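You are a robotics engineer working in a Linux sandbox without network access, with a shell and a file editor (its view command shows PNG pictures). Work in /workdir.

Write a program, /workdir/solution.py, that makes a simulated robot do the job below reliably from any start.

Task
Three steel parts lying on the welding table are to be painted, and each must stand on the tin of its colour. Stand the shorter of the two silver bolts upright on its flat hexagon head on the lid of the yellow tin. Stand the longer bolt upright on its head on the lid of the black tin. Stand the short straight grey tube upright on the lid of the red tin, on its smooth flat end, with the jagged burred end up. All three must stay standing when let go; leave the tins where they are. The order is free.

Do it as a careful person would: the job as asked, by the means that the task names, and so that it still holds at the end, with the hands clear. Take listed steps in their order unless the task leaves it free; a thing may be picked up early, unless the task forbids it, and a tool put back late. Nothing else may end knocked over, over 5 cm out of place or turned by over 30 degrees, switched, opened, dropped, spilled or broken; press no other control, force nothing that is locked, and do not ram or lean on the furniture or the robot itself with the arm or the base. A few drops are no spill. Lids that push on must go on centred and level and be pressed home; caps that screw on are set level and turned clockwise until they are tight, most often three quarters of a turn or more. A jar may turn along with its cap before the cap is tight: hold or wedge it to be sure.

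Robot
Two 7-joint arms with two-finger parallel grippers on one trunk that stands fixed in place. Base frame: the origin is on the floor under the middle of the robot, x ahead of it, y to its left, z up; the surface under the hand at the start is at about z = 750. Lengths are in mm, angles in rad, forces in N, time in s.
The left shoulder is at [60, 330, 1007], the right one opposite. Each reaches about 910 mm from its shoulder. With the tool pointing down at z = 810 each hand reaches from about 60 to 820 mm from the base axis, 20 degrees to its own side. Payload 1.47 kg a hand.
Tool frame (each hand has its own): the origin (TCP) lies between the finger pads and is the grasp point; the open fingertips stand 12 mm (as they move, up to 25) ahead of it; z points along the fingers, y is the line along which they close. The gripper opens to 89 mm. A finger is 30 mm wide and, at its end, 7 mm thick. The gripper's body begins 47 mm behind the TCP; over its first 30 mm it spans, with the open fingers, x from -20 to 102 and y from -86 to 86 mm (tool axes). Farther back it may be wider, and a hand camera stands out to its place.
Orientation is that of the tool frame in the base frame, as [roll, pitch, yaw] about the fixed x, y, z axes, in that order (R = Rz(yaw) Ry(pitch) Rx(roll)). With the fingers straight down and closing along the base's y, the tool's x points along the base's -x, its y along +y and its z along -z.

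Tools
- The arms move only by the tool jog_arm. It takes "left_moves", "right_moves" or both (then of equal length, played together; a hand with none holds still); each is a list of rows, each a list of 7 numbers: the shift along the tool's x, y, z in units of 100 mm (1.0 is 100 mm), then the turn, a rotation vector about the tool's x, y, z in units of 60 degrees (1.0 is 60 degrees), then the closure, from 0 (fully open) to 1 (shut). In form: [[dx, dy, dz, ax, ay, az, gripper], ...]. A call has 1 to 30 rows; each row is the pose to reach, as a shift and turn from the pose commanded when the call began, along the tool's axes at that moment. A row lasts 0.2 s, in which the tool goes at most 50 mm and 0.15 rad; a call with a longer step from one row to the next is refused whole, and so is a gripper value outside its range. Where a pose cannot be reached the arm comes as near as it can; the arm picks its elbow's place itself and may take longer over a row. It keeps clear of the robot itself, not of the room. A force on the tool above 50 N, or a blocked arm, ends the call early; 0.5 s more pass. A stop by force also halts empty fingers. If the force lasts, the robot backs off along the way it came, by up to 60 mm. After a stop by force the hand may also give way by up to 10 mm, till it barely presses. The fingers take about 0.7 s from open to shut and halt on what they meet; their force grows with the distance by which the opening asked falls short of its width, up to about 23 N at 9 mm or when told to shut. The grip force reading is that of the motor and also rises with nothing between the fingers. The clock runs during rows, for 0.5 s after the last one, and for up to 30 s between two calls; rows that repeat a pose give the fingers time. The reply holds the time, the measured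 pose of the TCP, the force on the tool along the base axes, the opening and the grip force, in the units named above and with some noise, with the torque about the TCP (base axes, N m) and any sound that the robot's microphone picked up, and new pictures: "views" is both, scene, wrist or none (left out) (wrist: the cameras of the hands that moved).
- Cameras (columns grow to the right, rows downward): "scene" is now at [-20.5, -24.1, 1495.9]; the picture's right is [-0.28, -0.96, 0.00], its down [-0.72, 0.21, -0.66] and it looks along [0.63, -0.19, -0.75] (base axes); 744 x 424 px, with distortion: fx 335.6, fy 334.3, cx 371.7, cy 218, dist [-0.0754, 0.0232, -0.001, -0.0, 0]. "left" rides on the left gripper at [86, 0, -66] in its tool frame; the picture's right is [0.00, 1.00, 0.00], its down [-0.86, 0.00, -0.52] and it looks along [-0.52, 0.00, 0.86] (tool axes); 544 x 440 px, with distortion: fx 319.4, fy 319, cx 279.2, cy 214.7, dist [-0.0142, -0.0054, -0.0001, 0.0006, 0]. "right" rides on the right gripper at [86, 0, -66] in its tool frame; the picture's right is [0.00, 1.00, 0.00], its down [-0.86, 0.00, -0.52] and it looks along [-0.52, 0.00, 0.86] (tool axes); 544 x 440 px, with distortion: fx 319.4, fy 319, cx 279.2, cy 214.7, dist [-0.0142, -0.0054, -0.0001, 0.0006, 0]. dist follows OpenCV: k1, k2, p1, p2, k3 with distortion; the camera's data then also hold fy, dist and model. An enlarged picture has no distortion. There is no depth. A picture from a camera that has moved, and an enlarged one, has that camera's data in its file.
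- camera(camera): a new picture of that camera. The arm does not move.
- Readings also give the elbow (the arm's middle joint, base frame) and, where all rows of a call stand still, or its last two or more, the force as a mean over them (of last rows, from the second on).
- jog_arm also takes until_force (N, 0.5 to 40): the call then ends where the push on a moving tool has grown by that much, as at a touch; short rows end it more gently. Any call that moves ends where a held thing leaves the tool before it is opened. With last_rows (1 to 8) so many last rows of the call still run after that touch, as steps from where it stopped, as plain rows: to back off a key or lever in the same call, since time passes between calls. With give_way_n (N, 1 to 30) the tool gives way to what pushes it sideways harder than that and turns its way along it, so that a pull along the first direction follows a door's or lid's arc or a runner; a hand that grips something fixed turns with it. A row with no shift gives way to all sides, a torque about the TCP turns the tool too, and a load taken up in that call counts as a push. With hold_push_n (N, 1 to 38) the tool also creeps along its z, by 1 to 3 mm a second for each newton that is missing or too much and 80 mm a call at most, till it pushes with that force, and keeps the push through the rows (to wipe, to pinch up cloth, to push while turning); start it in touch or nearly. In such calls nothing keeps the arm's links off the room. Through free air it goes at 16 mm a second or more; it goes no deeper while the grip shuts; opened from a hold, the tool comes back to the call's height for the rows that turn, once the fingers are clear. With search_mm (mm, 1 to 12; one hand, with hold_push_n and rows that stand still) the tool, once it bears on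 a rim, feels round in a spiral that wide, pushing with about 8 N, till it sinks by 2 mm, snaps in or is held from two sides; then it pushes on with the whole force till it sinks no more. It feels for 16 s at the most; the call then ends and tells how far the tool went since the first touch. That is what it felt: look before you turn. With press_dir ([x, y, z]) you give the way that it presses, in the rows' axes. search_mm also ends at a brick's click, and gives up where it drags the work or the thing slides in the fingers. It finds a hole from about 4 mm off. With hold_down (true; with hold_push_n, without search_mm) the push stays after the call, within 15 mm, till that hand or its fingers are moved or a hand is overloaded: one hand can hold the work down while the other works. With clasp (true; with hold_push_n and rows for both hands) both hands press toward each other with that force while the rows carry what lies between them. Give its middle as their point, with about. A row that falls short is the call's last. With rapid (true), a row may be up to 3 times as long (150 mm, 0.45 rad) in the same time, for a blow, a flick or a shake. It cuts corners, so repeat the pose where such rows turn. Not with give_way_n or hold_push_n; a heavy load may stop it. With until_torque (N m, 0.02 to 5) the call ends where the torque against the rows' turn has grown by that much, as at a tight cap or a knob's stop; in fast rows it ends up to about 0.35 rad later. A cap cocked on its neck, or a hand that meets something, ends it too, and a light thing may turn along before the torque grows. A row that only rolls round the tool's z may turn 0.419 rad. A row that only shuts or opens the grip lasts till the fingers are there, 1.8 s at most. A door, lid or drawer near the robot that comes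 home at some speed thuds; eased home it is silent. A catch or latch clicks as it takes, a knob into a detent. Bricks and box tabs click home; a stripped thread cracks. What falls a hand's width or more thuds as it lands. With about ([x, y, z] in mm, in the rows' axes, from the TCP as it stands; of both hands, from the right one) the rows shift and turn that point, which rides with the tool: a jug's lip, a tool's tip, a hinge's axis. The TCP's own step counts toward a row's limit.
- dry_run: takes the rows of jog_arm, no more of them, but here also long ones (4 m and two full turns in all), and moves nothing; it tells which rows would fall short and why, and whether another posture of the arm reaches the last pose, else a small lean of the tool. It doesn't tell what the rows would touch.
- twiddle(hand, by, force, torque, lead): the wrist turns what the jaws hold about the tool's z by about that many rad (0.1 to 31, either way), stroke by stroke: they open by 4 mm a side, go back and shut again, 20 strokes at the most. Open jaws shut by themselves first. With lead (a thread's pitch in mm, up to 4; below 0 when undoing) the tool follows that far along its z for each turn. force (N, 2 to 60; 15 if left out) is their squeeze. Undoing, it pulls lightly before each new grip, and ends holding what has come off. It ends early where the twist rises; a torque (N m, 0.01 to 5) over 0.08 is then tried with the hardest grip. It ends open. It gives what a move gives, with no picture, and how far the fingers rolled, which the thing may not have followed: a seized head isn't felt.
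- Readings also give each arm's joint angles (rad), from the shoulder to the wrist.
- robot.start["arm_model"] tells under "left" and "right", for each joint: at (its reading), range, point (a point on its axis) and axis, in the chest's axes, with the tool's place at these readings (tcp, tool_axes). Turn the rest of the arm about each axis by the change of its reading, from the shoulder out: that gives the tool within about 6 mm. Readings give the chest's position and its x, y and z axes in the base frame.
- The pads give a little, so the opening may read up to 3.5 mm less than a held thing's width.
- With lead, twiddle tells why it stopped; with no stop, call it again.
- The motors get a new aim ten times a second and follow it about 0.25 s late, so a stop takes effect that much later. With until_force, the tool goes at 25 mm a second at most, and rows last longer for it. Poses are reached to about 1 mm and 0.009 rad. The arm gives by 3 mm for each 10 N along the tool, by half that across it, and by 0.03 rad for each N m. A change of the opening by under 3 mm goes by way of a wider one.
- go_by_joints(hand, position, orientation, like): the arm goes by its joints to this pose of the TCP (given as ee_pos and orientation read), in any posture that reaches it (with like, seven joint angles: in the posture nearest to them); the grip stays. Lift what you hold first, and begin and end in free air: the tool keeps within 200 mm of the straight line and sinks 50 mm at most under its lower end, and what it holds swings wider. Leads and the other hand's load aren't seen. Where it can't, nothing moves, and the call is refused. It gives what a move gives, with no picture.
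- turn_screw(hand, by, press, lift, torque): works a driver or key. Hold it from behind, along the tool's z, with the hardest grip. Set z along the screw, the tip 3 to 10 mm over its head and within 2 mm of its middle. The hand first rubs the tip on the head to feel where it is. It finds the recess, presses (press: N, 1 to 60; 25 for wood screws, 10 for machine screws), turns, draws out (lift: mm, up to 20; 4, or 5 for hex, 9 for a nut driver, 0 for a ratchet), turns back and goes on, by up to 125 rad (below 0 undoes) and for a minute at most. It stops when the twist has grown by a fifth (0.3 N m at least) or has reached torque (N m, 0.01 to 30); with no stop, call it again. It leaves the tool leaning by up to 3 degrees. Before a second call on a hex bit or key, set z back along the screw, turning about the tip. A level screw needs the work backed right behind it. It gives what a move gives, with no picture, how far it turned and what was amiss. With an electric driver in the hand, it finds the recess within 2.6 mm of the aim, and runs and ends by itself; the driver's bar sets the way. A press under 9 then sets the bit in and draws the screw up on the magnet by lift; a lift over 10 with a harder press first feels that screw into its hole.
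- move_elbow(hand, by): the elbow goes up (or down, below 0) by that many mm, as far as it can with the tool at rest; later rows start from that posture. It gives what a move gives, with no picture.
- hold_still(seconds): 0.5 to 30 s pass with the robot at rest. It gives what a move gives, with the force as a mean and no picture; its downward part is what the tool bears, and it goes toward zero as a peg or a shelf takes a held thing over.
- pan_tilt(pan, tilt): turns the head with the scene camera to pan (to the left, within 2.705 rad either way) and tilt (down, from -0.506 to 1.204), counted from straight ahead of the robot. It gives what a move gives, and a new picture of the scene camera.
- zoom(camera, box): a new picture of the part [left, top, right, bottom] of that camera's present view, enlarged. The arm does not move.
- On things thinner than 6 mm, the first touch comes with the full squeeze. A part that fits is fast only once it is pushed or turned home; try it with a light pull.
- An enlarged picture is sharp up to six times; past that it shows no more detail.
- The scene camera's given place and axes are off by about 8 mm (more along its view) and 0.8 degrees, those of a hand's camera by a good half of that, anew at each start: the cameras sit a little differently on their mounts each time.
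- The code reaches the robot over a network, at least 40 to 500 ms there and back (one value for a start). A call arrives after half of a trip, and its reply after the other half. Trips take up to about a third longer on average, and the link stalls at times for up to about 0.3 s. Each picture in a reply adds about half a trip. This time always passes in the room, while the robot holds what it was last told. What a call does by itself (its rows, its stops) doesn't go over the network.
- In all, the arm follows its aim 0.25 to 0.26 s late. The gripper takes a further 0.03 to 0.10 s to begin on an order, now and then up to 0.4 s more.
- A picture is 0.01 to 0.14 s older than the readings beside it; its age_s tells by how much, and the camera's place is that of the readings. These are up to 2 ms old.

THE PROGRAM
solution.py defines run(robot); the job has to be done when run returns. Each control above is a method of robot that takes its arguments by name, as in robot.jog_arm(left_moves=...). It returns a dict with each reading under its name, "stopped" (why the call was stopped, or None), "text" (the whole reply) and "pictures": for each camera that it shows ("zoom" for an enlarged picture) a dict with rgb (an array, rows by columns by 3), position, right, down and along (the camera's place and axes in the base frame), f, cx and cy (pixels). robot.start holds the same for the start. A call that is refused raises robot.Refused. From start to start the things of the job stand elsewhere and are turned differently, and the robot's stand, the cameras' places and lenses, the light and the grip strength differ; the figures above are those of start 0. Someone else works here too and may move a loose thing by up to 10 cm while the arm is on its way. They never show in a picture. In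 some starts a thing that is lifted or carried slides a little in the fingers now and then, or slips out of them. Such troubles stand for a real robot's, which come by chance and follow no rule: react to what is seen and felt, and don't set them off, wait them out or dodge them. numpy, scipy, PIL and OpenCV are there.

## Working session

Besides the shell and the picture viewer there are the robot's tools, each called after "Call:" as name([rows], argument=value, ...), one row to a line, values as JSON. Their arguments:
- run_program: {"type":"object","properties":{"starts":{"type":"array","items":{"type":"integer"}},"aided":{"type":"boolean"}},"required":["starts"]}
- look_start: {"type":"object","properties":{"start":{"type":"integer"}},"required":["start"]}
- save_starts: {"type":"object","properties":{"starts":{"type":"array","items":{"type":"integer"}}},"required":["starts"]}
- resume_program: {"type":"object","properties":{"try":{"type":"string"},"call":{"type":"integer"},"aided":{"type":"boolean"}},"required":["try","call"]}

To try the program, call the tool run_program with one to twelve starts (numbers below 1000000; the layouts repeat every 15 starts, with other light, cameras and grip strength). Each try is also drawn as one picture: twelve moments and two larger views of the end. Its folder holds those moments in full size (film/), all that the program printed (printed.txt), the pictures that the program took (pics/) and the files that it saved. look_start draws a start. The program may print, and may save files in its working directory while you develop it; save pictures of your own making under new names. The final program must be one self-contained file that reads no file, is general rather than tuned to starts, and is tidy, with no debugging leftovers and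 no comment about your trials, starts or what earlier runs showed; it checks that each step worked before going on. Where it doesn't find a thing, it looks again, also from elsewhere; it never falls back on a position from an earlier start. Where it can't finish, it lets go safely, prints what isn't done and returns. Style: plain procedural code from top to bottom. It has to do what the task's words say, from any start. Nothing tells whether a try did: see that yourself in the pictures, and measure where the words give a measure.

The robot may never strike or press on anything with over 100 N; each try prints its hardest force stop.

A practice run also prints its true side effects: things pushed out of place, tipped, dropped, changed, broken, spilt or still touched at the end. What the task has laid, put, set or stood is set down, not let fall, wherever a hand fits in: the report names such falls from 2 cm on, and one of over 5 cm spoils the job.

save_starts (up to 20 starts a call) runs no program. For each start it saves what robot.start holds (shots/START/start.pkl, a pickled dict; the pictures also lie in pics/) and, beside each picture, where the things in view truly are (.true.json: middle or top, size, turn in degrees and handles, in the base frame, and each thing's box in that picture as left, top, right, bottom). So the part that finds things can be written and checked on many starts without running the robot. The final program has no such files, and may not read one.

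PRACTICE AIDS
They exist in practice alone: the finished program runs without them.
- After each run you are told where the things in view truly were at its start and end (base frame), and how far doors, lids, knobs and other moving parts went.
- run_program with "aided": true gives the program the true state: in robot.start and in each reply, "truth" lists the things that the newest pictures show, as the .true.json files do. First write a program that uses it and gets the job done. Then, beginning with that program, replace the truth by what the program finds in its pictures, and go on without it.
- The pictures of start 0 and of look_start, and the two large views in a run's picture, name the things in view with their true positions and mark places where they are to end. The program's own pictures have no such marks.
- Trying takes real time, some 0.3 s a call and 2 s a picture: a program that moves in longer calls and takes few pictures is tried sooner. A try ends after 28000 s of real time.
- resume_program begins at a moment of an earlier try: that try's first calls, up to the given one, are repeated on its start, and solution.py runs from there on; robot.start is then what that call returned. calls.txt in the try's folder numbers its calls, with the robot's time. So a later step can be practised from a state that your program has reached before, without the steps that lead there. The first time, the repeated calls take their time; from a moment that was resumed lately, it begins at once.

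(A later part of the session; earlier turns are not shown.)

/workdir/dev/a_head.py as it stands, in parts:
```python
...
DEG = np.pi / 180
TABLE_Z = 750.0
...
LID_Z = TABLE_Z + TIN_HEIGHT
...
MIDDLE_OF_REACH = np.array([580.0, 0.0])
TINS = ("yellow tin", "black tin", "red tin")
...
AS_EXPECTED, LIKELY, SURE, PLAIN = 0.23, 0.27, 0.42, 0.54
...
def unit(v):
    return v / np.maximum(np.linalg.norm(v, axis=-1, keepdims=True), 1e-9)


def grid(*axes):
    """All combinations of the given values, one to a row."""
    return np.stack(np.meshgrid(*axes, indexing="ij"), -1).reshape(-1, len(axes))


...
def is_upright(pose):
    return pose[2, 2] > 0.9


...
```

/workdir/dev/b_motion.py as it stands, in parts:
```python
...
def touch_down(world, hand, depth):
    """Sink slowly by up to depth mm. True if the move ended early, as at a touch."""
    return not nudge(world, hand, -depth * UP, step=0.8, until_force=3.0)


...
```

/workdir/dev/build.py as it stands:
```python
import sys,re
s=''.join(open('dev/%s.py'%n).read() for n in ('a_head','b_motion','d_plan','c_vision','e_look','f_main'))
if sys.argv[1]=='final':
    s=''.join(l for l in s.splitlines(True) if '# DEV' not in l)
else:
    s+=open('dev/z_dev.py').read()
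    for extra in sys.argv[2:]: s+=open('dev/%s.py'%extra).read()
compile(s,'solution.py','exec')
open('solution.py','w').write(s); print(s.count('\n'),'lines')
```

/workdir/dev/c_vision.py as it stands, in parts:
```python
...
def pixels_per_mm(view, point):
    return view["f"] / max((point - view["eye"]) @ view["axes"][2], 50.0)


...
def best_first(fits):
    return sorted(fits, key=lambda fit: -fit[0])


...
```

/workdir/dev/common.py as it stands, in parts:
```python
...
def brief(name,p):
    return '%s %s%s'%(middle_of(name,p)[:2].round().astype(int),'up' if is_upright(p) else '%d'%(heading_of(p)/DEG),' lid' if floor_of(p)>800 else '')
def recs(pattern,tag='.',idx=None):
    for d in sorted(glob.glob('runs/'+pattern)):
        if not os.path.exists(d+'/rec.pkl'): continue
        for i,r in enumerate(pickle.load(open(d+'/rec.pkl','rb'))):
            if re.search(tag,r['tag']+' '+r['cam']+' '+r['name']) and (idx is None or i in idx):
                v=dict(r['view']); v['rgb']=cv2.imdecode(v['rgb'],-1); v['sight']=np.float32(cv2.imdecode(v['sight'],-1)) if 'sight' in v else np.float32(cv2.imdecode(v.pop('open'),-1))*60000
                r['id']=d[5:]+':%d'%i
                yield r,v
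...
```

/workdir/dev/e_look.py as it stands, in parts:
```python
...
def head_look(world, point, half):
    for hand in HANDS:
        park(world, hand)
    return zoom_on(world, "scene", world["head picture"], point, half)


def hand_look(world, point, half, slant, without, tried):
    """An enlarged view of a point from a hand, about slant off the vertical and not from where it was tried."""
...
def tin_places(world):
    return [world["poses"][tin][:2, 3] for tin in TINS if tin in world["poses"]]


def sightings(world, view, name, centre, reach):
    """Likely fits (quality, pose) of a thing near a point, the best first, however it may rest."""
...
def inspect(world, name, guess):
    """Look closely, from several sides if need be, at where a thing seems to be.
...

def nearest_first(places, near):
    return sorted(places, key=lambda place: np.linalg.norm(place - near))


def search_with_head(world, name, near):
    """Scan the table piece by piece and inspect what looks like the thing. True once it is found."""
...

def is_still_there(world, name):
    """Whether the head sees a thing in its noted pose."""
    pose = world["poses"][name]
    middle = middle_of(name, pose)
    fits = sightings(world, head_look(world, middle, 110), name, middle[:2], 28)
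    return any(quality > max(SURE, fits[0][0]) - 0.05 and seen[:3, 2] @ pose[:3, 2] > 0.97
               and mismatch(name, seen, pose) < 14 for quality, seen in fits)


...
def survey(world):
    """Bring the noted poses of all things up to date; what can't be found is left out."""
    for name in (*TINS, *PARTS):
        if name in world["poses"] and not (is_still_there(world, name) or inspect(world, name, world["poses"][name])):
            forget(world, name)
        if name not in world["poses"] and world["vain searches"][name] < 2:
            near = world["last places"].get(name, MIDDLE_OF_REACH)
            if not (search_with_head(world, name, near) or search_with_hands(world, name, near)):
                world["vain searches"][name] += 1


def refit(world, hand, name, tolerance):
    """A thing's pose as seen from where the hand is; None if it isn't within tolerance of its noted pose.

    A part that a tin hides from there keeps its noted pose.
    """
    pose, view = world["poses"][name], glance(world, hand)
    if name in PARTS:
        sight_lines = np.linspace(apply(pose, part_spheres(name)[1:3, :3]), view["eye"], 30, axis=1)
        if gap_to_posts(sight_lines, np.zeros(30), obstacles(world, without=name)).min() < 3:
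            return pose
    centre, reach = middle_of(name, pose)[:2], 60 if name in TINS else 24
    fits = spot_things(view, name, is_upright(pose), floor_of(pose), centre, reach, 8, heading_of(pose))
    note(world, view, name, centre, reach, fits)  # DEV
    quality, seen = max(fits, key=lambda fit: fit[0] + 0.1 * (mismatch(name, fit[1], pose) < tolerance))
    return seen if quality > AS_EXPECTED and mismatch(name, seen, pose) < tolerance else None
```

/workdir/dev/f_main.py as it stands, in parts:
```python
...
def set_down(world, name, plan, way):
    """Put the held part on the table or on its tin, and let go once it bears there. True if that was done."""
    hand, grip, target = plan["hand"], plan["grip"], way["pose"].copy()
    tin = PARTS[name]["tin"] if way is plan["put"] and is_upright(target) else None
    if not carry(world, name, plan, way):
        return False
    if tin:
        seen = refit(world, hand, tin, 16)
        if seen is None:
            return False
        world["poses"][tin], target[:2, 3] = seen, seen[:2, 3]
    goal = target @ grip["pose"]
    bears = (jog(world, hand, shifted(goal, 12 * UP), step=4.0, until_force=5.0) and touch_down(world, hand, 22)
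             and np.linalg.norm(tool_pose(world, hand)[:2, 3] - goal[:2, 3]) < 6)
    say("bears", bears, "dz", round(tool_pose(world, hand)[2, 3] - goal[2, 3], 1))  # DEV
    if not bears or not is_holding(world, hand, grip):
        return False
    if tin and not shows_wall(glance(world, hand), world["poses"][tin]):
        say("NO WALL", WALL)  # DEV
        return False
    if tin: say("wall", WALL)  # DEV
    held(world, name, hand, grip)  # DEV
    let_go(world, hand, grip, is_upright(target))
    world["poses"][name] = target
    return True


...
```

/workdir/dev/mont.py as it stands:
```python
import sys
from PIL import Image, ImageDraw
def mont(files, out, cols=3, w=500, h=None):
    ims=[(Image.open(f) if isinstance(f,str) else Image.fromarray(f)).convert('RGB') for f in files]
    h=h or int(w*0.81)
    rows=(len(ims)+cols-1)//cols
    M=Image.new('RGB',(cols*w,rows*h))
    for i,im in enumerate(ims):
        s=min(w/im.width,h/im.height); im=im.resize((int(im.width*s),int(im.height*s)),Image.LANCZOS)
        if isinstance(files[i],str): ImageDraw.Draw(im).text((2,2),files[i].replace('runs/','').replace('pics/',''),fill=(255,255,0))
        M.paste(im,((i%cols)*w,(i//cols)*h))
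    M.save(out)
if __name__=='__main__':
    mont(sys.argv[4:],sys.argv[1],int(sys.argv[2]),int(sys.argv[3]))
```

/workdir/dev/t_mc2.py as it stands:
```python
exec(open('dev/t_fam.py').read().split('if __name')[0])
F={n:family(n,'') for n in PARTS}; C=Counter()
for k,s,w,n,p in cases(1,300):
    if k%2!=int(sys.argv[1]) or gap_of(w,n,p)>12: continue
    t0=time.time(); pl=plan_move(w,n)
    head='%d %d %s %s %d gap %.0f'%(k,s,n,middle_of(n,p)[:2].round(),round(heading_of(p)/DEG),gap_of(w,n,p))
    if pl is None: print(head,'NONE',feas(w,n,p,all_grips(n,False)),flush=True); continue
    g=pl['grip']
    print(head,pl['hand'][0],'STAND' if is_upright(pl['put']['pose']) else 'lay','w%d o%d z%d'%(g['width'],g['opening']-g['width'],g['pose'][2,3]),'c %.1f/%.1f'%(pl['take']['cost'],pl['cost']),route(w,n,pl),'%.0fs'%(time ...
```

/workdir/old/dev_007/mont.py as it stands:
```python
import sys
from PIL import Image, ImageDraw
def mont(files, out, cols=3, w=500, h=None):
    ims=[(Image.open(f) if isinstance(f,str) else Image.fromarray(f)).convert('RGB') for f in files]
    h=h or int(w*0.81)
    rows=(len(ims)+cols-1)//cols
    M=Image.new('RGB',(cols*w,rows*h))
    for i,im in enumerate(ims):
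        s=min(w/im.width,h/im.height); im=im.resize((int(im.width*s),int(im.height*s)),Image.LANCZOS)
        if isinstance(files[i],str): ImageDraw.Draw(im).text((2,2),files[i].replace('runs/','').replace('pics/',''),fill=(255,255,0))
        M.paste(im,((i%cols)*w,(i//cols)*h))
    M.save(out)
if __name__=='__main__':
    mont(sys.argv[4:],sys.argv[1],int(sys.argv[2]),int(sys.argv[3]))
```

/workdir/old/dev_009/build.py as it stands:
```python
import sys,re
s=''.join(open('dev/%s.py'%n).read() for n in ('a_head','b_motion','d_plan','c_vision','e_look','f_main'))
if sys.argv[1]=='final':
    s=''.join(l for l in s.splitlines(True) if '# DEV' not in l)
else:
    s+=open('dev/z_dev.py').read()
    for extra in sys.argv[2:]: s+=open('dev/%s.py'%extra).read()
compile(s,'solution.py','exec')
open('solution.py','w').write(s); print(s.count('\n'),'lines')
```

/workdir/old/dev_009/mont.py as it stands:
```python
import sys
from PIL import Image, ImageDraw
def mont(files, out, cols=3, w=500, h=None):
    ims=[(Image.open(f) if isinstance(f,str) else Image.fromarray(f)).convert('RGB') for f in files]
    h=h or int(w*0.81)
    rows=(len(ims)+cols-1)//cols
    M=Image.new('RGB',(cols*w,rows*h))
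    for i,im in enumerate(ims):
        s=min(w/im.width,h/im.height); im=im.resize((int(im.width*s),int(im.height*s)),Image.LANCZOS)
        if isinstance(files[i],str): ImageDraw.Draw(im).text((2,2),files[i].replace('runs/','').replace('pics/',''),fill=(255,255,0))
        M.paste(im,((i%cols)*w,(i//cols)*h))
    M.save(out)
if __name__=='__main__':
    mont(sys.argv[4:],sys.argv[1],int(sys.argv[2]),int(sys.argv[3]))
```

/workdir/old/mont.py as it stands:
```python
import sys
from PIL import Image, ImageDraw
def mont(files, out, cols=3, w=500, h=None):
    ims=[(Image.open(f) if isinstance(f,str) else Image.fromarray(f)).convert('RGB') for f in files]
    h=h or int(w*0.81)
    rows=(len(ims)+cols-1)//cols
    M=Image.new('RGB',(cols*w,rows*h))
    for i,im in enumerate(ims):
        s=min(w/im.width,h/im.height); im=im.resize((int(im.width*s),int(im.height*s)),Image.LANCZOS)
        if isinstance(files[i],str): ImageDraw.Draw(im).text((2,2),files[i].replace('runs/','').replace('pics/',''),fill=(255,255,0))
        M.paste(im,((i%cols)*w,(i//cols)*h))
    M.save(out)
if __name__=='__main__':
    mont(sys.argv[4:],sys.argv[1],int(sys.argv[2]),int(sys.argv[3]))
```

View /workdir/pics/m.png

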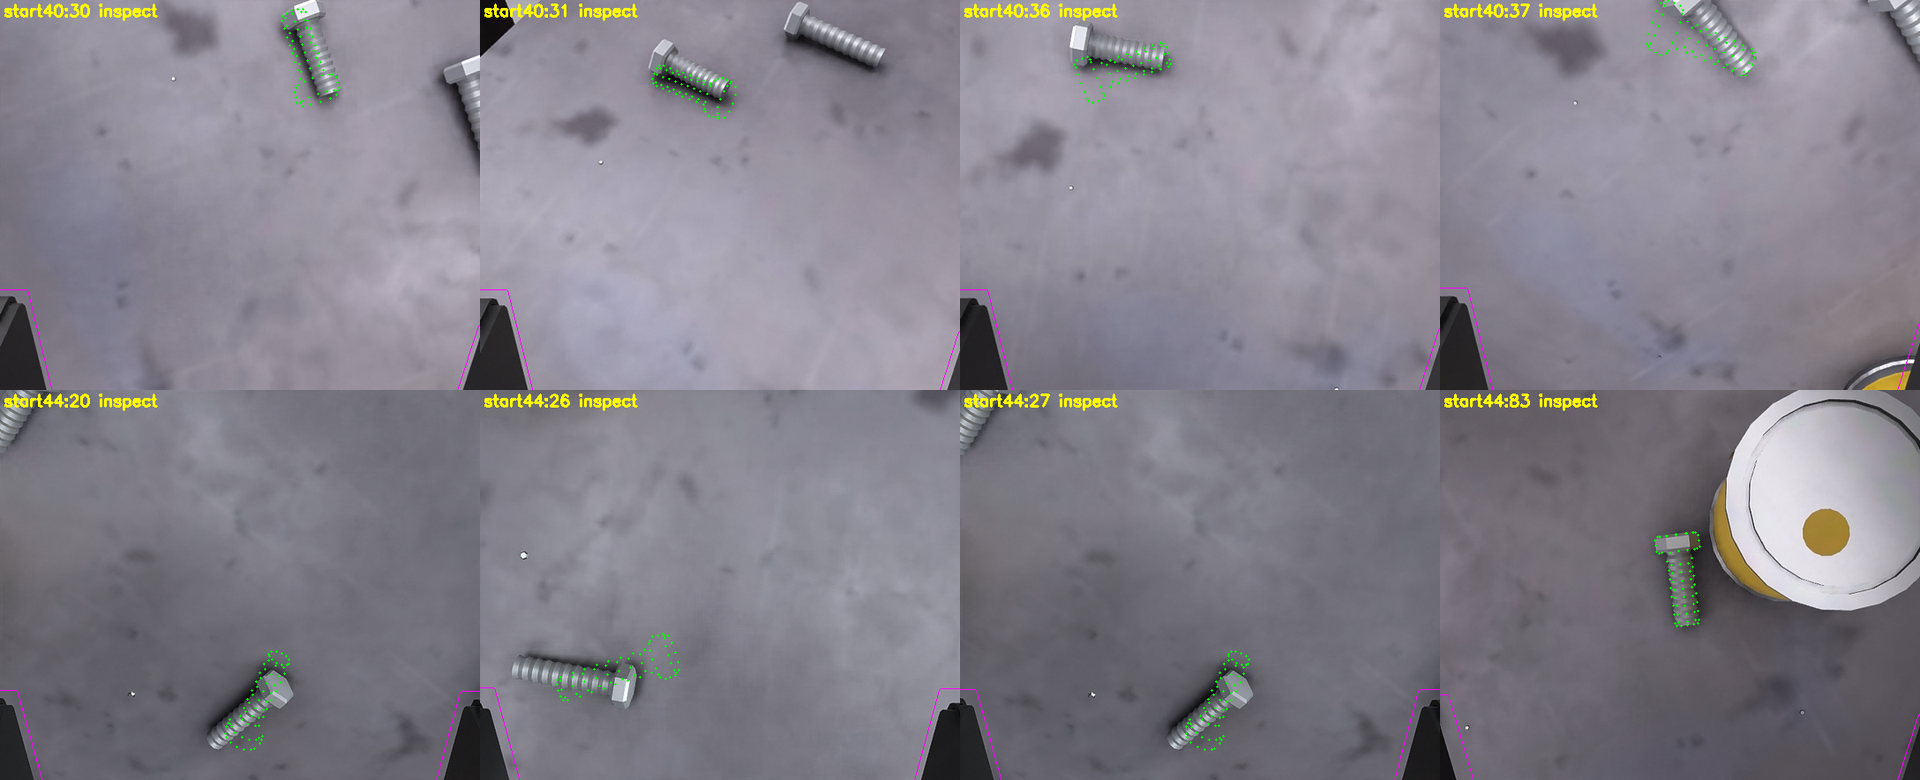

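```bash
cd /workdir; cat > dev/t_up.py <<'E'
exec(open('dev/common.py').read())
for r,v in recs(sys.argv[1],'(inspect|still|search).* .*bolt'):
    n=r['name']; t=r['truth'].get(n)
    if not t or t.get('tilt',0)>20 or t['centre'][2]>800: continue
    if np.abs(np.array(t['centre'][:2])-r['centre']).max()>r['reach']: continue
    w=dict(poses=r['poses']); LIKELY=0
    f=sightings(w,v,n,r['centre'],r['reach'])
    ok=[q for q,p in f if is_upright(p) and np.linalg.norm(p[:2,3]-t['centre'][:2])<14]
    old=[q for q,p in r['fits'] if is_upright(p) and np.linalg.norm(p[:2,3]-t['centre'][:2])<14]
    d=np.array(t['centre'])-v['eye']
    print(r['id'],r['tag'],r['cam'],n,np.round(t['centre'][:2]),'slant %d'%np.degrees(np.arccos(-d[2]/np.linalg.norm(d))),'ppm %.1f'%pixels_per_mm(v,np.array(t['centre'])),'old %.2f new %.2f best %.2f %s'%(max(old+[0]),max(ok+[0]),f[0][0] if f else 0,brief(n,f[0][1]) if f else ''),flush=True)
E
python3 dev/t_up.py '008*' > /tmp/a.txt & python3 dev/t_up.py '009*' > /tmp/b.txt; wait; cat /tmp/a.txt /tmp/b.txt
```

```text
008_start48:29 search_head scene long bolt [811.  82.] slant 50 ppm 1.2 old 0.13 new 0.43 best 0.43 [810  80] up
008_start48:30 search_head scene long bolt [811.  82.] slant 50 ppm 1.3 old 0.12 new 0.45 best 0.45 [810  80] up
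008_start48:31 search_head scene long bolt [811.  82.] slant 50 ppm 1.1 old 0.12 new 0.49 best 0.49 [809  80] up
008_start48:41 search_hands left long bolt [811.  82.] slant 16 ppm 1.6 old 0.00 new 0.00 best 0.09 [856  57] -63
008_start48:42 search_hands left long bolt [811.  82.] slant 37 ppm 1.6 old 0.60 new 0.61 best 0.61 [811  84] up
008_start48:43 inspect right long bolt [811.  82.] slant 60 ppm 2.1 old 0.09 new 0.62 best 0.62 [808  81] up
008_start48:44 inspect left long bolt [811.  82.] slant 60 ppm 2.1 old 0.62 new 0.59 best 0.59 [806  85] up
008_start48:55 is_still_there scene long bolt [811.  86.] slant 50 ppm 1.9 old 0.68 new 0.67 best 0.67 [810  83] up
008_start48:61 search_head scene long bolt [805.  84.] slant 50 ppm 1.2 old 0.64 new 0.63 best 0.63 [805  82] up
008_start48:62 inspect right long bolt [805.  84.] slant 60 ppm 2.1 old 0.61 new 0.61 best 0.61 [801  82] up
008_start48:102 search_head scene short bolt [ 547. -204.] slant 40 ppm 1.2 old 0.47 new 0.48 best 0.48 [ 545 -209] up
008_start48:103 inspect right short bolt [ 547. -204.] slant 44 ppm 2.1 old 0.53 new 0.54 best 0.54 [ 544 -202] up
008_start48:118 search_head scene short bolt [ 634. -121.] slant 43 ppm 1.2 old 0.49 new 0.49 best 0.49 [ 633 -126] up
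008_start48:119 inspect right short bolt [ 634. -121.] slant 45 ppm 2.1 old 0.41 new 0.51 best 0.51 [ 634 -125] up
008_start48:120 inspect left short bolt [ 634. -121.] slant 45 ppm 2.1 old 0.56 new 0.55 best 0.55 [ 632 -122] up
008_start50:35 search_head scene short bolt [ 713. -132.] slant 46 ppm 1.2 old 0.40 new 0.40 best 0.40 [ 705 -134] up
008_start50:36 search_head scene short bolt [ 713. -132.] slant 46 ppm 1.1 old 0.33 new 0.27 best 0.28 [ 691 -131] up
008_start50:37 search_head scene short bolt [ 713. -132.] slant 46 ppm 1.3 old 0.42 new 0.42 best 0.42 [ 704 -134] up
008_start50:38 search_head scene short bolt [ 713. -132.] slant 46 ppm 1.1 old 0.37 new 0.32 best 0.33 [ 691 -131] up
008_start50:39 search_head scene short bolt [ 713. -132.] slant 46 ppm 1.3 old 0.40 new 0.40 best 0.40 [ 705 -134] up
008_start50:45 inspect right short bolt [ 713. -132.] slant 45 ppm 2.0 old 0.67 new 0.63 best 0.63 [ 710 -131] up
009_start49:35 search_head scene short bolt [ 830. -172.] slant 49 ppm 1.2 old 0.42 new 0.46 best 0.46 [ 828 -164] up
009_start49:36 inspect right short bolt [ 830. -172.] slant 45 ppm 2.1 old 0.60 new 0.60 best 0.60 [ 829 -172] up
009_start49:60 search_head scene long bolt [726. 185.] slant 46 ppm 1.2 old 0.00 new 0.00 best 0.16 [645 124] up lid
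009_start49:61 search_head scene long bolt [726. 185.] slant 46 ppm 1.1 old 0.00 new 0.00 best 0.14 [644 124] up lid
009_start49:62 search_head scene long bolt [726. 185.] slant 46 ppm 1.1 old 0.00 new 0.00 best 0.18 [844 381] 91
009_start49:63 search_head scene long bolt [726. 185.] slant 46 ppm 1.3 old 0.00 new 0.00 best 0.16 [ 917 -144] -23 lid
009_start49:64 search_head scene long bolt [726. 185.] slant 46 ppm 1.3 old 0.00 new 0.00 best 0.19 [945 600] -168
009_start49:70 search_hands left long bolt [726. 185.] slant 17 ppm 1.6 old 0.01 new 0.01 best 0.15 [710 182] -15
009_start49:71 search_hands right long bolt [726. 185.] slant 17 ppm 1.6 old 0.05 new 0.05 best 0.13 [729 186] 174
009_start49:74 search_hands left long bolt [726. 185.] slant 20 ppm 1.6 old 0.04 new 0.04 best 0.10 [705 179] -172
009_start49:101 search_head scene long bolt [726. 185.] slant 46 ppm 1.2 old 0.00 new 0.00 best 0.26 [777 175] 37 lid
009_start49:102 search_head scene long bolt [726. 185.] slant 46 ppm 1.1 old 0.00 new 0.00 best 0.12 [ 852 -168] -122
009_start49:103 search_head scene long bolt [726. 185.] slant 46 ppm 1.1 old 0.00 new 0.00 best 0.18 [844 381] 91
009_start49:104 search_head scene long bolt [726. 185.] slant 46 ppm 1.3 old 0.00 new 0.00 best 0.26 [778 175] 40 lid
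009_start49:105 search_head scene long bolt [726. 185.] slant 46 ppm 1.3 old 0.00 new 0.00 best 0.24 [776 175] 38 lid
009_start49:111 search_hands left long bolt [726. 185.] slant 17 ppm 1.6 old 0.01 new 0.01 best 0.26 [704 150] -123 lid
009_start49:112 search_hands right long bolt [726. 185.] slant 17 ppm 1.6 old 0.04 new 0.04 best 0.16 [744 187] -178
009_start49:115 search_hands left long bolt [726. 185.] slant 20 ppm 1.6 old 0.02 new 0.02 best 0.12 [698 137] -90 lid
009_start54:46 search_head scene short bolt [390. -88.] slant 30 ppm 1.2 old 0.13 new 0.13 best 0.14 [388 -94] 1
009_start54:47 search_head scene short bolt [390. -88.] slant 30 ppm 1.2 old 0.07 new 0.07 best 0.07 [315 202] 78
009_start54:48 search_head scene short bolt [390. -88.] slant 30 ppm 1.4 old 0.00 new 0.00 best 0.11 [ 800 -169] -66
009_start54:56 search_hands right short bolt [390. -88.] slant 17 ppm 1.6 old 0.00 new 0.00 best 0.10 [238 -41] -166
009_start54:60 search_hands left short bolt [390. -88.] slant 15 ppm 1.7 old 0.00 new 0.00 best 0.18 [ 256 -113] -6
009_start54:61 search_hands left short bolt [390. -88.] slant 32 ppm 1.5 old 0.35 new 0.35 best 0.35 [391 -89] up
009_start54:62 inspect left short bolt [390. -88.] slant 45 ppm 2.1 old 0.74 new 0.74 best 0.74 [391 -87] up
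009_start57:34 search_head scene long bolt [711. -78.] slant 46 ppm 1.2 old 0.38 new 0.48 best 0.49 [742 -84] 174
009_start57:37 search_head scene long bolt [711. -78.] slant 46 ppm 1.2 old 0.33 new 0.47 best 0.47 [711 -82] up
009_start57:40 search_head scene long bolt [711. -78.] slant 46 ppm 1.4 old 0.36 new 0.34 best 0.42 [634 -75] -2 lid
009_start57:54 search_hands right long bolt [711. -78.] slant 17 ppm 1.6 old 0.01 new 0.01 best 0.11 [748 -43] up lid
009_start57:55 search_hands right long bolt [711. -78.] slant 27 ppm 1.5 old 0.38 new 0.38 best 0.38 [712 -80] up
009_start57:56 inspect right long bolt [711. -78.] slant 59 ppm 2.1 old 0.69 new 0.69 best 0.69 [712 -79] up
009_start57:104 search_head scene short bolt [570. -65.] slant 39 ppm 1.2 old 0.50 new 0.45 best 0.45 [569 -68] up
009_start57:105 inspect right short bolt [570. -65.] slant 44 ppm 2.1 old 0.45 new 0.50 best 0.50 [572 -67] up
009_start57:106 inspect right short bolt [570. -65.] slant 44 ppm 2.1 old 0.66 new 0.61 best 0.61 [572 -65] up
009_start59:72 search_head scene short bolt [482. -58.] slant 36 ppm 1.2 old 0.41 new 0.41 best 0.41 [479 -60] up
009_start59:73 search_head scene short bolt [482. -58.] slant 36 ppm 1.1 old 0.35 new 0.35 best 0.35 [480 -60] up
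009_start59:74 search_head scene short bolt [482. -58.] slant 36 ppm 1.3 old 0.49 new 0.49 best 0.49 [478 -60] up
009_start59:75 inspect right short bolt [482. -58.] slant 44 ppm 2.1 old 0.68 new 0.68 best 0.68 [480 -55] up
009_start61:40 search_head scene long bolt [795. -20.] slant 48 ppm 1.2 old 0.00 new 0.50 best 0.50 [795 -21] up
009_start61:41 search_head scene long bolt [795. -20.] slant 48 ppm 1.3 old 0.24 new 0.51 best 0.51 [795 -20] up
009_start61:42 search_head scene long bolt [795. -20.] slant 48 ppm 1.1 old 0.24 new 0.52 best 0.52 [795 -20] up
009_start61:50 inspect right long bolt [795. -20.] slant 61 ppm 2.0 old 0.11 new 0.62 best 0.62 [793 -20] up
009_start61:51 inspect left long bolt [795. -20.] slant 60 ppm 2.0 old 0.06 new 0.67 best 0.67 [792 -18] up
009_start61:53 inspect right long bolt [795. -20.] slant 1 ppm 2.3 old 0.00 new 0.00 best 0.08 [855 -21] -33 lid
009_start61:54 inspect right long bolt [795. -20.] slant 47 ppm 2.2 old 0.34 new 0.60 best 0.60 [794 -20] up
009_start61:55 inspect left long bolt [795. -20.] slant 60 ppm 2.1 old 0.10 new 0.69 best 0.69 [792 -18] up
009_start61:56 search_hands left long bolt [795. -20.] slant 16 ppm 1.6 old 0.00 new 0.00 best 0.13 [ 718 -116] -101 lid
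009_start61:57 search_hands right long bolt [795. -20.] slant 24 ppm 1.8 old 0.00 new 0.00 best 0.12 [1077    7] up
009_start61:58 search_hands right long bolt [795. -20.] slant 25 ppm 1.7 old 0.00 new 0.00 best 0.10 [ 712 -148] -75 lid
009_start61:60 search_hands left long bolt [795. -20.] slant 5 ppm 1.8 old 0.00 new 0.00 best 0.12 [ 699 -143] -30
009_start61:61 search_hands left long bolt [795. -20.] slant 17 ppm 1.7 old 0.03 new 0.02 best 0.13 [1060   12] 159
009_start61:88 search_head scene long bolt [795. -20.] slant 48 ppm 1.2 old 0.00 new 0.50 best 0.50 [795 -21] up
009_start61:89 search_head scene long bolt [795. -20.] slant 48 ppm 1.3 old 0.23 new 0.50 best 0.50 [795 -20] up
009_start61:90 search_head scene long bolt [795. -20.] slant 48 ppm 1.1 old 0.27 new 0.51 best 0.51 [792 -19] up
009_start61:100 inspect left long bolt [795. -20.] slant 61 ppm 2.0 old 0.00 new 0.67 best 0.67 [792 -20] up
009_start61:103 inspect left long bolt [795. -20.] slant 0 ppm 2.3 old 0.00 new 0.00 best 0.10 [808 -42] 117 lid
009_start61:104 inspect left long bolt [795. -20.] slant 47 ppm 2.2 old 0.26 new 0.59 best 0.59 [795 -22] up
009_start61:105 inspect left long bolt [795. -20.] slant 60 ppm 2.1 old 0.35 new 0.72 best 0.72 [793 -19] up
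009_start61:106 search_hands left long bolt [795. -20.] slant 17 ppm 1.6 old 0.00 new 0.00 best 0.13 [ 714 -120] -6
009_start61:107 search_hands right long bolt [795. -20.] slant 24 ppm 1.8 old 0.00 new 0.00 best 0.15 [1096   16] 30
009_start61:108 search_hands right long bolt [795. -20.] slant 26 ppm 1.7 old 0.00 new 0.00 best 0.10 [ 724 -174] 11
009_start61:110 search_hands left long bolt [795. -20.] slant 5 ppm 1.8 old 0.00 new 0.00 best 0.11 [ 701 -143] -27
009_start61:111 search_hands left long bolt [795. -20.] slant 17 ppm 1.7 old 0.02 new 0.01 best 0.10 [997  -1] 8
```

```bash
cd /workdir; python3 - <<'E'
p='dev/e_look.py'; s=open(p).read()
old=s[s.index('def nearest_first'):s.index('def is_still_there')]
new='''def search_with_head(world, name, places, near):
    """Scan round the given places and inspect what looks like the thing. True once it is found.

    A sighting counts for less the farther it is from where the thing is expected.
    """
    level = LID_Z - 20 if name in TINS else TABLE_Z + 20
    leads = []
    for place in places:
        leads += sightings(world, head_look(world, np.r_[place, level], 170), name, place, 260)
        leads = best_first((quality, pose) for quality, pose in leads
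                           if quality > LIKELY + np.linalg.norm(pose[:2, 3] - near) / 5000)[:3]
        while leads and (leads[0][0] > SURE or place is places[-1]):
            _, pose = leads.pop(0)
            if inspect(world, name, pose):
                if name in TINS:
                    world["head errors"].append(world["offsets"]["scene"] + (world["poses"][name] - pose)[:3, 3])
                    world["offsets"]["scene"] = np.mean(world["head errors"], 0)
                return True
    return False


def search_with_hands(world, name, places, slants):
    """Like search_with_head, with a hand's look at each place from each slant (in degrees)."""
    for place in places:
        tried = []
        for slant in slants:
            view = hand_look(world, np.r_[place, TABLE_Z + 20], 150, slant * DEG, name, tried)
            fits = sightings(world, view, name, place, 160) if view else []
            if fits and inspect(world, name, fits[0][1]):
                return True
    return False


def search(world, name):
    """Look for a thing where it last was, then all over the table and behind the tins. True once it is found."""
    near = world["last places"].get(name, MIDDLE_OF_REACH)
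    tiles, hidden, everywhere = (sorted(places, key=lambda place: np.linalg.norm(place - near)) for places in (
        grid([330, 590, 880], [-380, 0, 380]),
        [place + 90 * unit(place) for place in tin_places(world)],
        grid(range(300, 1000, 200), range(-400, 401, 200))))
    return (search_with_head(world, name, [near], near)
            or (name in world["last places"] and search_with_hands(world, name, [near], (10, 40, 40)))
            or search_with_head(world, name, tiles, near)
            or search_with_hands(world, name, hidden, (10, 40, 40))
            or search_with_hands(world, name, everywhere, (30,)))


'''
s=s.replace(old,new)
old=s[s.index('        if name not in world["poses"] and world["vain'):s.index('\n\ndef refit')]
new='''        if name not in world["poses"] and world["vain searches"][name] < 2 and not search(world, name):
            world["vain searches"][name] += 1
'''
s=s.replace(old,new)
open(p,'w').write(s)
p='dev/f_main.py'; s=open(p).read()
s=s.replace('touch_down(world, hand, 22)','touch_down(world, hand, 27)')
open(p,'w').write(s)
E
cat dev/t_plan.py; grep -c LOST runs/00[67]*/log.txt; grep -h -E 'search scene (short|long|tube)' runs/006_start{3,6}/log.txt runs/007_start{34,38,43}/log.txt | head -40
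```

```text
import sys,json,pickle,time
exec(open('dev/a_head.py').read()+open('dev/b_motion.py').read()+open('dev/d_plan.py').read())
def say(*a): pass
NAMES={'40 mm hex bolt':'short bolt','55 mm hex bolt':'long bolt','tube stub':'tube','black enamel tin':'black tin','yellow enamel tin':'yellow tin','primer tin':'red tin'}
np.set_printoptions(precision=2,suppress=True,linewidth=200)
def load(s):
    d=pickle.load(open(f'shots/{s}/start.pkl','rb'))
    w=dict(poses={},arms={h:read_arm(d,h) for h in HANDS},shunned={h:[] for h in HANDS},attempts={n:0 for n in PARTS})
    for t in json.load(open(f'shots/{s}/pics/000_scene.true.json'))['things']:
        n=NAMES.get(t['name'])
        if n in PARTS: w['poses'][n]=lying_pose(n,t['centre'][:2],np.pi*(n=='tube'))
        elif n: w['poses'][n]=make_pose([*t['centre'][:2],750])
    w['first places']={n:middle_of(n,p)[:2] for n,p in w['poses'].items()}
    return w
def route(w,n,p):
    h=p['hand']; g=p['grip']; arm=w['arms'][h]
    a=shifted(p['take']['pose']@g['pose'],40*UP); b=shifted(p['put']['pose']@g['pose'],40*UP)
    q,ok=inverse(arm,np.stack([a,b]),np.stack([p['take']['joints'],p['put']['joints']]))
    w['reply']={h+'_orientation':Rotation.from_matrix(a[:3,:3]).as_euler('xyz'),h+'_ee_pos':a[:3,3],h+'_joint angles':q[0],h+'_finger_gap':g['width']}
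    load=part_spheres(n); load[:,:3]=apply(np.linalg.inv(g['pose']),load[:,:3])
    old=w['poses'].pop(n); r=plan_route(w,h,b,q[1],load,True); w['poses'][n]=old
    if r is None: return 'NO ROUTE'
    T=r[0][:,:3,3]; qq,okk=inverse(arm,*r)
    return 'ok%s lvl %s zmax %d edge %d'%(ok.all(),(round(T[0,2]),round(T[-1,2]-b[2,3]),len(T),int((~okk).sum()),round(float(np.abs(np.diff(qq,axis=0)).max()),2),round(float(qq[:,5].min()),2)),T[:,2].max(),T[:,0].min()-w['first places']['tube'][0]+120)
if __name__=='__main__':
  for s in map(int,sys.argv[1:]):
    w=load(s)
    for n in sorted(PARTS,key=lambda n:-w['poses'][PARTS[n]['tin']][0,3]):
        for k in range(3):
            t0=time.time(); p=plan_move(w,n); w['attempts'][n]+=1
            if p is None: print(s,n,'NONE'); break
            up=is_upright(p['put']['pose']); g=p['grip']
            print(s,n[:5].ljust(5),p['hand'][0],'STAND' if up else 'lay  ','lean %3d w%d'%(np.degrees(np.arcsin(-g['pose'][2,2])),g['width']),'c %.1f/%.1f'%(p['take']['cost'],p['cost']),'dq',np.round(p['put']['joints']-p['take']['joints'],1)[4:],'q',p['put']['joints'].round(1)[[2,4,5,6]],
               'dir %d'%np.degrees(heading_of(p['put']['pose']@g['pose'])) if up else 'to %s %d'%((middle_of(n,p['put']['pose'])-middle_of(n,w['poses'][n]))[:2].round(),np.degrees(heading_of(p['put']['pose']))),route(w,n,p),'%.0fs'%(time.time()-t0))
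            w['poses'][n]=p['put']['pose']
            if up: break
runs/006_start0/log.txt:2
runs/006_start1/log.txt:1
runs/006_start12/log.txt:1
runs/006_start2/log.txt:0
runs/006_start3/log.txt:6
runs/006_start5/log.txt:0
runs/006_start6/log.txt:0
runs/006_start9/log.txt:4
runs/007_start34/log.txt:0
runs/007_start37/log.txt:2
runs/007_start38/log.txt:1
runs/007_start40/log.txt:0
runs/007_start41/log.txt:0
runs/007_start43/log.txt:4
runs/007_start44/log.txt:4
  28.9 #10 search scene short bolt 0.11 [413 116] -160; 0.10 [782 325] 86  TRUE [ 554 -190  759] yaw -90 tilt 95
  28.9 #11 search scene short bolt 0.51 [ 560 -187] -1; 0.23 [ 576 -189] 0  TRUE [ 554 -190  759] yaw -90 tilt 95
  39.9 #13 search scene long bolt 0.65 [565 -50] -1; 0.42 [584 -49] 1  TRUE [562 -50 759] yaw -90 tilt 94
  47.2 #15 search scene tube 0.64 [466 128] 179; 0.41 [820 301] 164  TRUE [465 130 767] yaw -90 tilt 90
  81.5 #23 search scene long bolt 0.56 [520 -44] 108; 0.48 [519 -44] -72  TRUE [516 -43 759] yaw 12 tilt 93
 115.7 #32 search scene long bolt 0.54 [519  35] 124; 0.44 [521  33] -52  TRUE [518  35 759] yaw 43 tilt 93
 151.3 #41 search scene long bolt 0.56 [433  51] 127; 0.43 [433  50] -57  TRUE [430  52 759] yaw 31 tilt 93
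 259.3 #67 search scene short bolt 0.52 [ 570 -177] 3; 0.27 [ 560 -181] 1  TRUE [ 565 -179  759] yaw -84 tilt 95
 333.2 #84 search scene short bolt 0.60 [ 582 -213] -43; 0.29 [ 593 -224] -46  TRUE [ 578 -212  759] yaw -135 tilt 95
 436.9 #114 search scene tube 0.58 [470 133] 176; 0.39 [467 121] 165  TRUE [468 135 767] yaw -92 tilt 90
  33.2 #13 search scene short bolt 0.13 [773 328] 68; 0.10 [777 300] 105  TRUE [ 554 -190  759] yaw -90 tilt 95
  33.2 #14 search scene short bolt 0.51 [ 557 -192] 0; 0.29 [ 546 -196] -10  TRUE [ 554 -190  759] yaw -90 tilt 95
  42.5 #16 search scene long bolt 0.59 [563 -53] 0; 0.38 [579 -52] 1  TRUE [562 -50 759] yaw -90 tilt 94
  49.7 #18 search scene tube 0.67 [464 128] -179; 0.41 [808 324] 169  TRUE [465 130 767] yaw -90 tilt 90
  30.6 #14 search scene short bolt 0.39 [ 600 -142] -5; 0.15 [ 604 -145] up  TRUE [ 604 -140  759] yaw -90 tilt 95
  30.6 #15 search scene short bolt 0.38 [ 600 -142] -5; 0.16 [ 617 -142] -152  TRUE [ 604 -140  759] yaw -90 tilt 95
  30.6 #16 search scene short bolt 0.11 [439 179] -146; 0.11 [323 131] -78  TRUE [ 604 -140  759] yaw -90 tilt 95
  30.6 #17 search scene short bolt 0.15 [460 178] -145; 0.12 [820 373] -57  TRUE [ 604 -140  759] yaw -90 tilt 95
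  30.6 #18 search scene short bolt 0.10 [1122  217] up; 0.08 [1073  191] 125  TRUE [ 604 -140  759] yaw -90 tilt 95
  30.6 #19 search scene short bolt 0.12 [190 122] -136; 0.08 [466 187] 31  TRUE [ 604 -140  759] yaw -90 tilt 95
  30.6 #20 search scene short bolt 0.14 [819 376] -72; 0.10 [919 355] 150  TRUE [ 604 -140  759] yaw -90 tilt 95
  30.6 #21 search scene short bolt 0.34 [ 598 -140] 6; 0.16 [ 605 -145] up  TRUE [ 604 -140  759] yaw -90 tilt 95
  30.6 #22 search scene short bolt 0.11 [ 185 -485] -23; 0.11 [ 257 -618] -158  TRUE [ 604 -140  759] yaw -90 tilt 95
  30.6 #23 search scene short bolt 0.08 [ 701 -520] 98; 0.08 [ 942 -220] -160  TRUE [ 604 -140  759] yaw -90 tilt 95
  56.8 #25 search scene long bolt 0.51 [606  -1] -1; 0.45 [601  -1] up  TRUE [612   0 759] yaw -90 tilt 94
  64.3 #27 search scene tube 0.60 [506 183] -179; 0.36 [375 181] 90  TRUE [515 180 767] yaw -90 tilt 90
  32.8 #18 search scene short bolt 0.11 [771 331] -65; 0.08 [781 307] 105  TRUE [ 554 -190  759] yaw -90 tilt 95
  32.8 #19 search scene short bolt 0.43 [ 551 -189] 0; 0.18 [407 119] -166  TRUE [ 554 -190  759] yaw -90 tilt 95
  41.9 #21 search scene long bolt 0.53 [559 -50] -1; 0.38 [576 -51] -1  TRUE [562 -50 759] yaw -90 tilt 94
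  48.8 #23 search scene tube 0.61 [461 130] -179; 0.40 [821 308] 164  TRUE [465 130 767] yaw -90 tilt 90
 300.1 #78 search scene short bolt 0.53 [595 -72] 120; 0.39 [595 -73] -63  TRUE [599 -71 759] yaw -160 tilt 95
  30.4 #11 search scene short bolt 0.11 [380 132] 103; 0.08 [724 341] 153  TRUE [ 504 -190  759] yaw -90 tilt 95
  30.4 #12 search scene short bolt 0.50 [ 509 -186] -1; 0.25 [ 525 -187] 1  TRUE [ 504 -190  759] yaw -90 tilt 95
  40.9 #14 search scene long bolt 0.57 [517 -51] -1; 0.35 [534 -51] 0  TRUE [512 -50 759] yaw -90 tilt 94
  48.1 #16 search scene tube 0.63 [421 126] 179; 0.35 [782 332] 160  TRUE [415 130 767] yaw -90 tilt 90
 117.3 #31 search scene short bolt 0.54 [ 456 -144] -65; 0.34 [ 460 -152] -69  TRUE [ 452 -145  759] yaw -152 tilt 95
 155.1 #40 search scene short bolt 0.60 [ 509 -345] -93; 0.34 [ 510 -355] -97  TRUE [ 508 -351  759] yaw -179 tilt 95
 285.1 #70 search scene long bolt 0.59 [518 -53] 1; 0.34 [536 -53] 1  TRUE [514 -52 759] yaw -88 tilt 93
 324.1 #79 search scene long bolt 0.57 [522 -54] 4; 0.36 [539 -51] 7  TRUE [517 -52 759] yaw -83 tilt 93
```

```bash
cd /workdir; python3 - <<'E'
import sys; sys.path.insert(0,'dev')
from mont import mont
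import cv2
ims=[cv2.imread(f'shots/{s}/pics/000_scene.png')[:,:,::-1].copy() for s in (0,1,2,4,7,10)]
mont(ims,'pics/m.png',3,660,376)
E
```

```text
(no output)
```

View /workdir/pics/m.png

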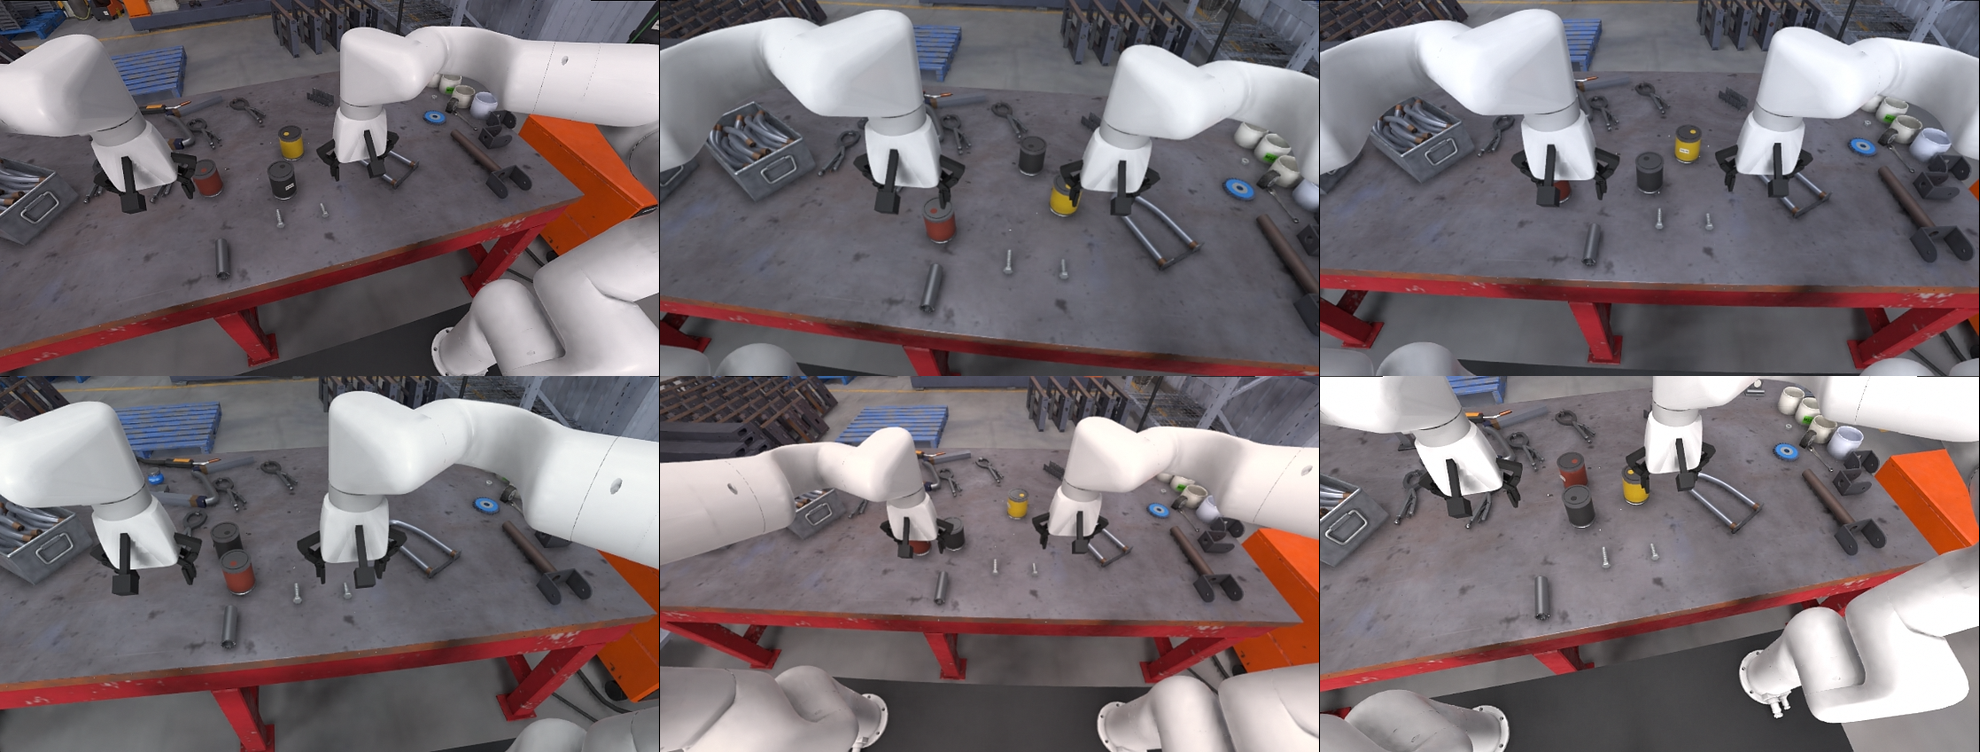

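```bash
cd /workdir; python3 - <<'E'
p='dev/e_look.py'; s=open(p).read()
old=s[s.index('    return (search_with_head(world, name, [near], near)'):s.index('def is_still_there')]
new='''    if name in world["last places"]:
        if search_with_head(world, name, [near], near) or search_with_hands(world, name, [near], (10, 40, 40)):
            return True
    return (search_with_head(world, name, tiles, near) or search_with_hands(world, name, hidden, (10, 40, 40))
            or search_with_hands(world, name, everywhere, (30,)))


'''
s=s.replace(old,new)
open(p,'w').write(s)
E
python3 dev/build.py final; cp solution.py old/final_a.py
(python3 dev/t_mc2.py 0 > /tmp/a.txt &  python3 dev/t_mc2.py 1 > /tmp/b.txt; wait); cat /tmp/a.txt /tmp/b.txt | grep -E 'NONE|NO ROUTE'
```

```text
1247 lines
0 7 long bolt [759. 136.] -63 gap 5 l lay w14 o10 z60 c 7.5/15.3 NO ROUTE 5s
18 13 long bolt [ 717. -188.] 33 gap 0 NONE room
44 4 long bolt [724. 199.] -41 gap 10 NONE room
56 1 short bolt [ 731. -145.] 98 gap 3 NONE reach
80 1 long bolt [776. -94.] -157 gap 5 NONE reach
106 11 short bolt [802. -68.] 5 gap 6 NONE room
180 7 short bolt [ 906. -131.] 36 gap 1 NONE reach
206 14 long bolt [816.  37.] 91 gap 1 l lay w14 o10 z63 c 5.4/13.1 NO ROUTE 4s
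260 7 short bolt [ 932. -130.] 5 gap 3 NONE reach
278 12 short bolt [ 681. -127.] -138 gap 8 r lay w22 o10 z1 c 17.7/27.4 NO ROUTE 5s
280 5 long bolt [661. 139.] 53 gap 2 NONE room
286 14 long bolt [814.  45.] 70 gap 9 NONE reach
75 0 tube [728. 293.] 75 gap 2 l STAND w34 o26 z66 c 5.0/6.0 NO ROUTE 0s
79 14 long bolt [786. -70.] 122 gap 6 NONE room
91 4 long bolt [831. 130.] 113 gap 2 NONE reach
111 4 long bolt [726. 221.] -160 gap 4 NONE room
149 14 short bolt [ 751. -164.] 58 gap 8 NONE reach
171 4 long bolt [751. 143.] 23 gap 4 NONE room
173 14 short bolt [ 745. -167.] 69 gap 9 NONE reach
181 6 short bolt [ 651. -187.] 112 gap 5 NONE room
235 11 short bolt [874. -79.] 0 gap 9 NONE reach
247 11 short bolt [ 824. -197.] 120 gap 6 NONE reach
249 14 long bolt [ 764. -105.] -160 gap 5 NONE reach
275 0 short bolt [ 824. -139.] 113 gap 0 NONE room
283 1 short bolt [ 729. -124.] -61 gap 4 NONE room
```

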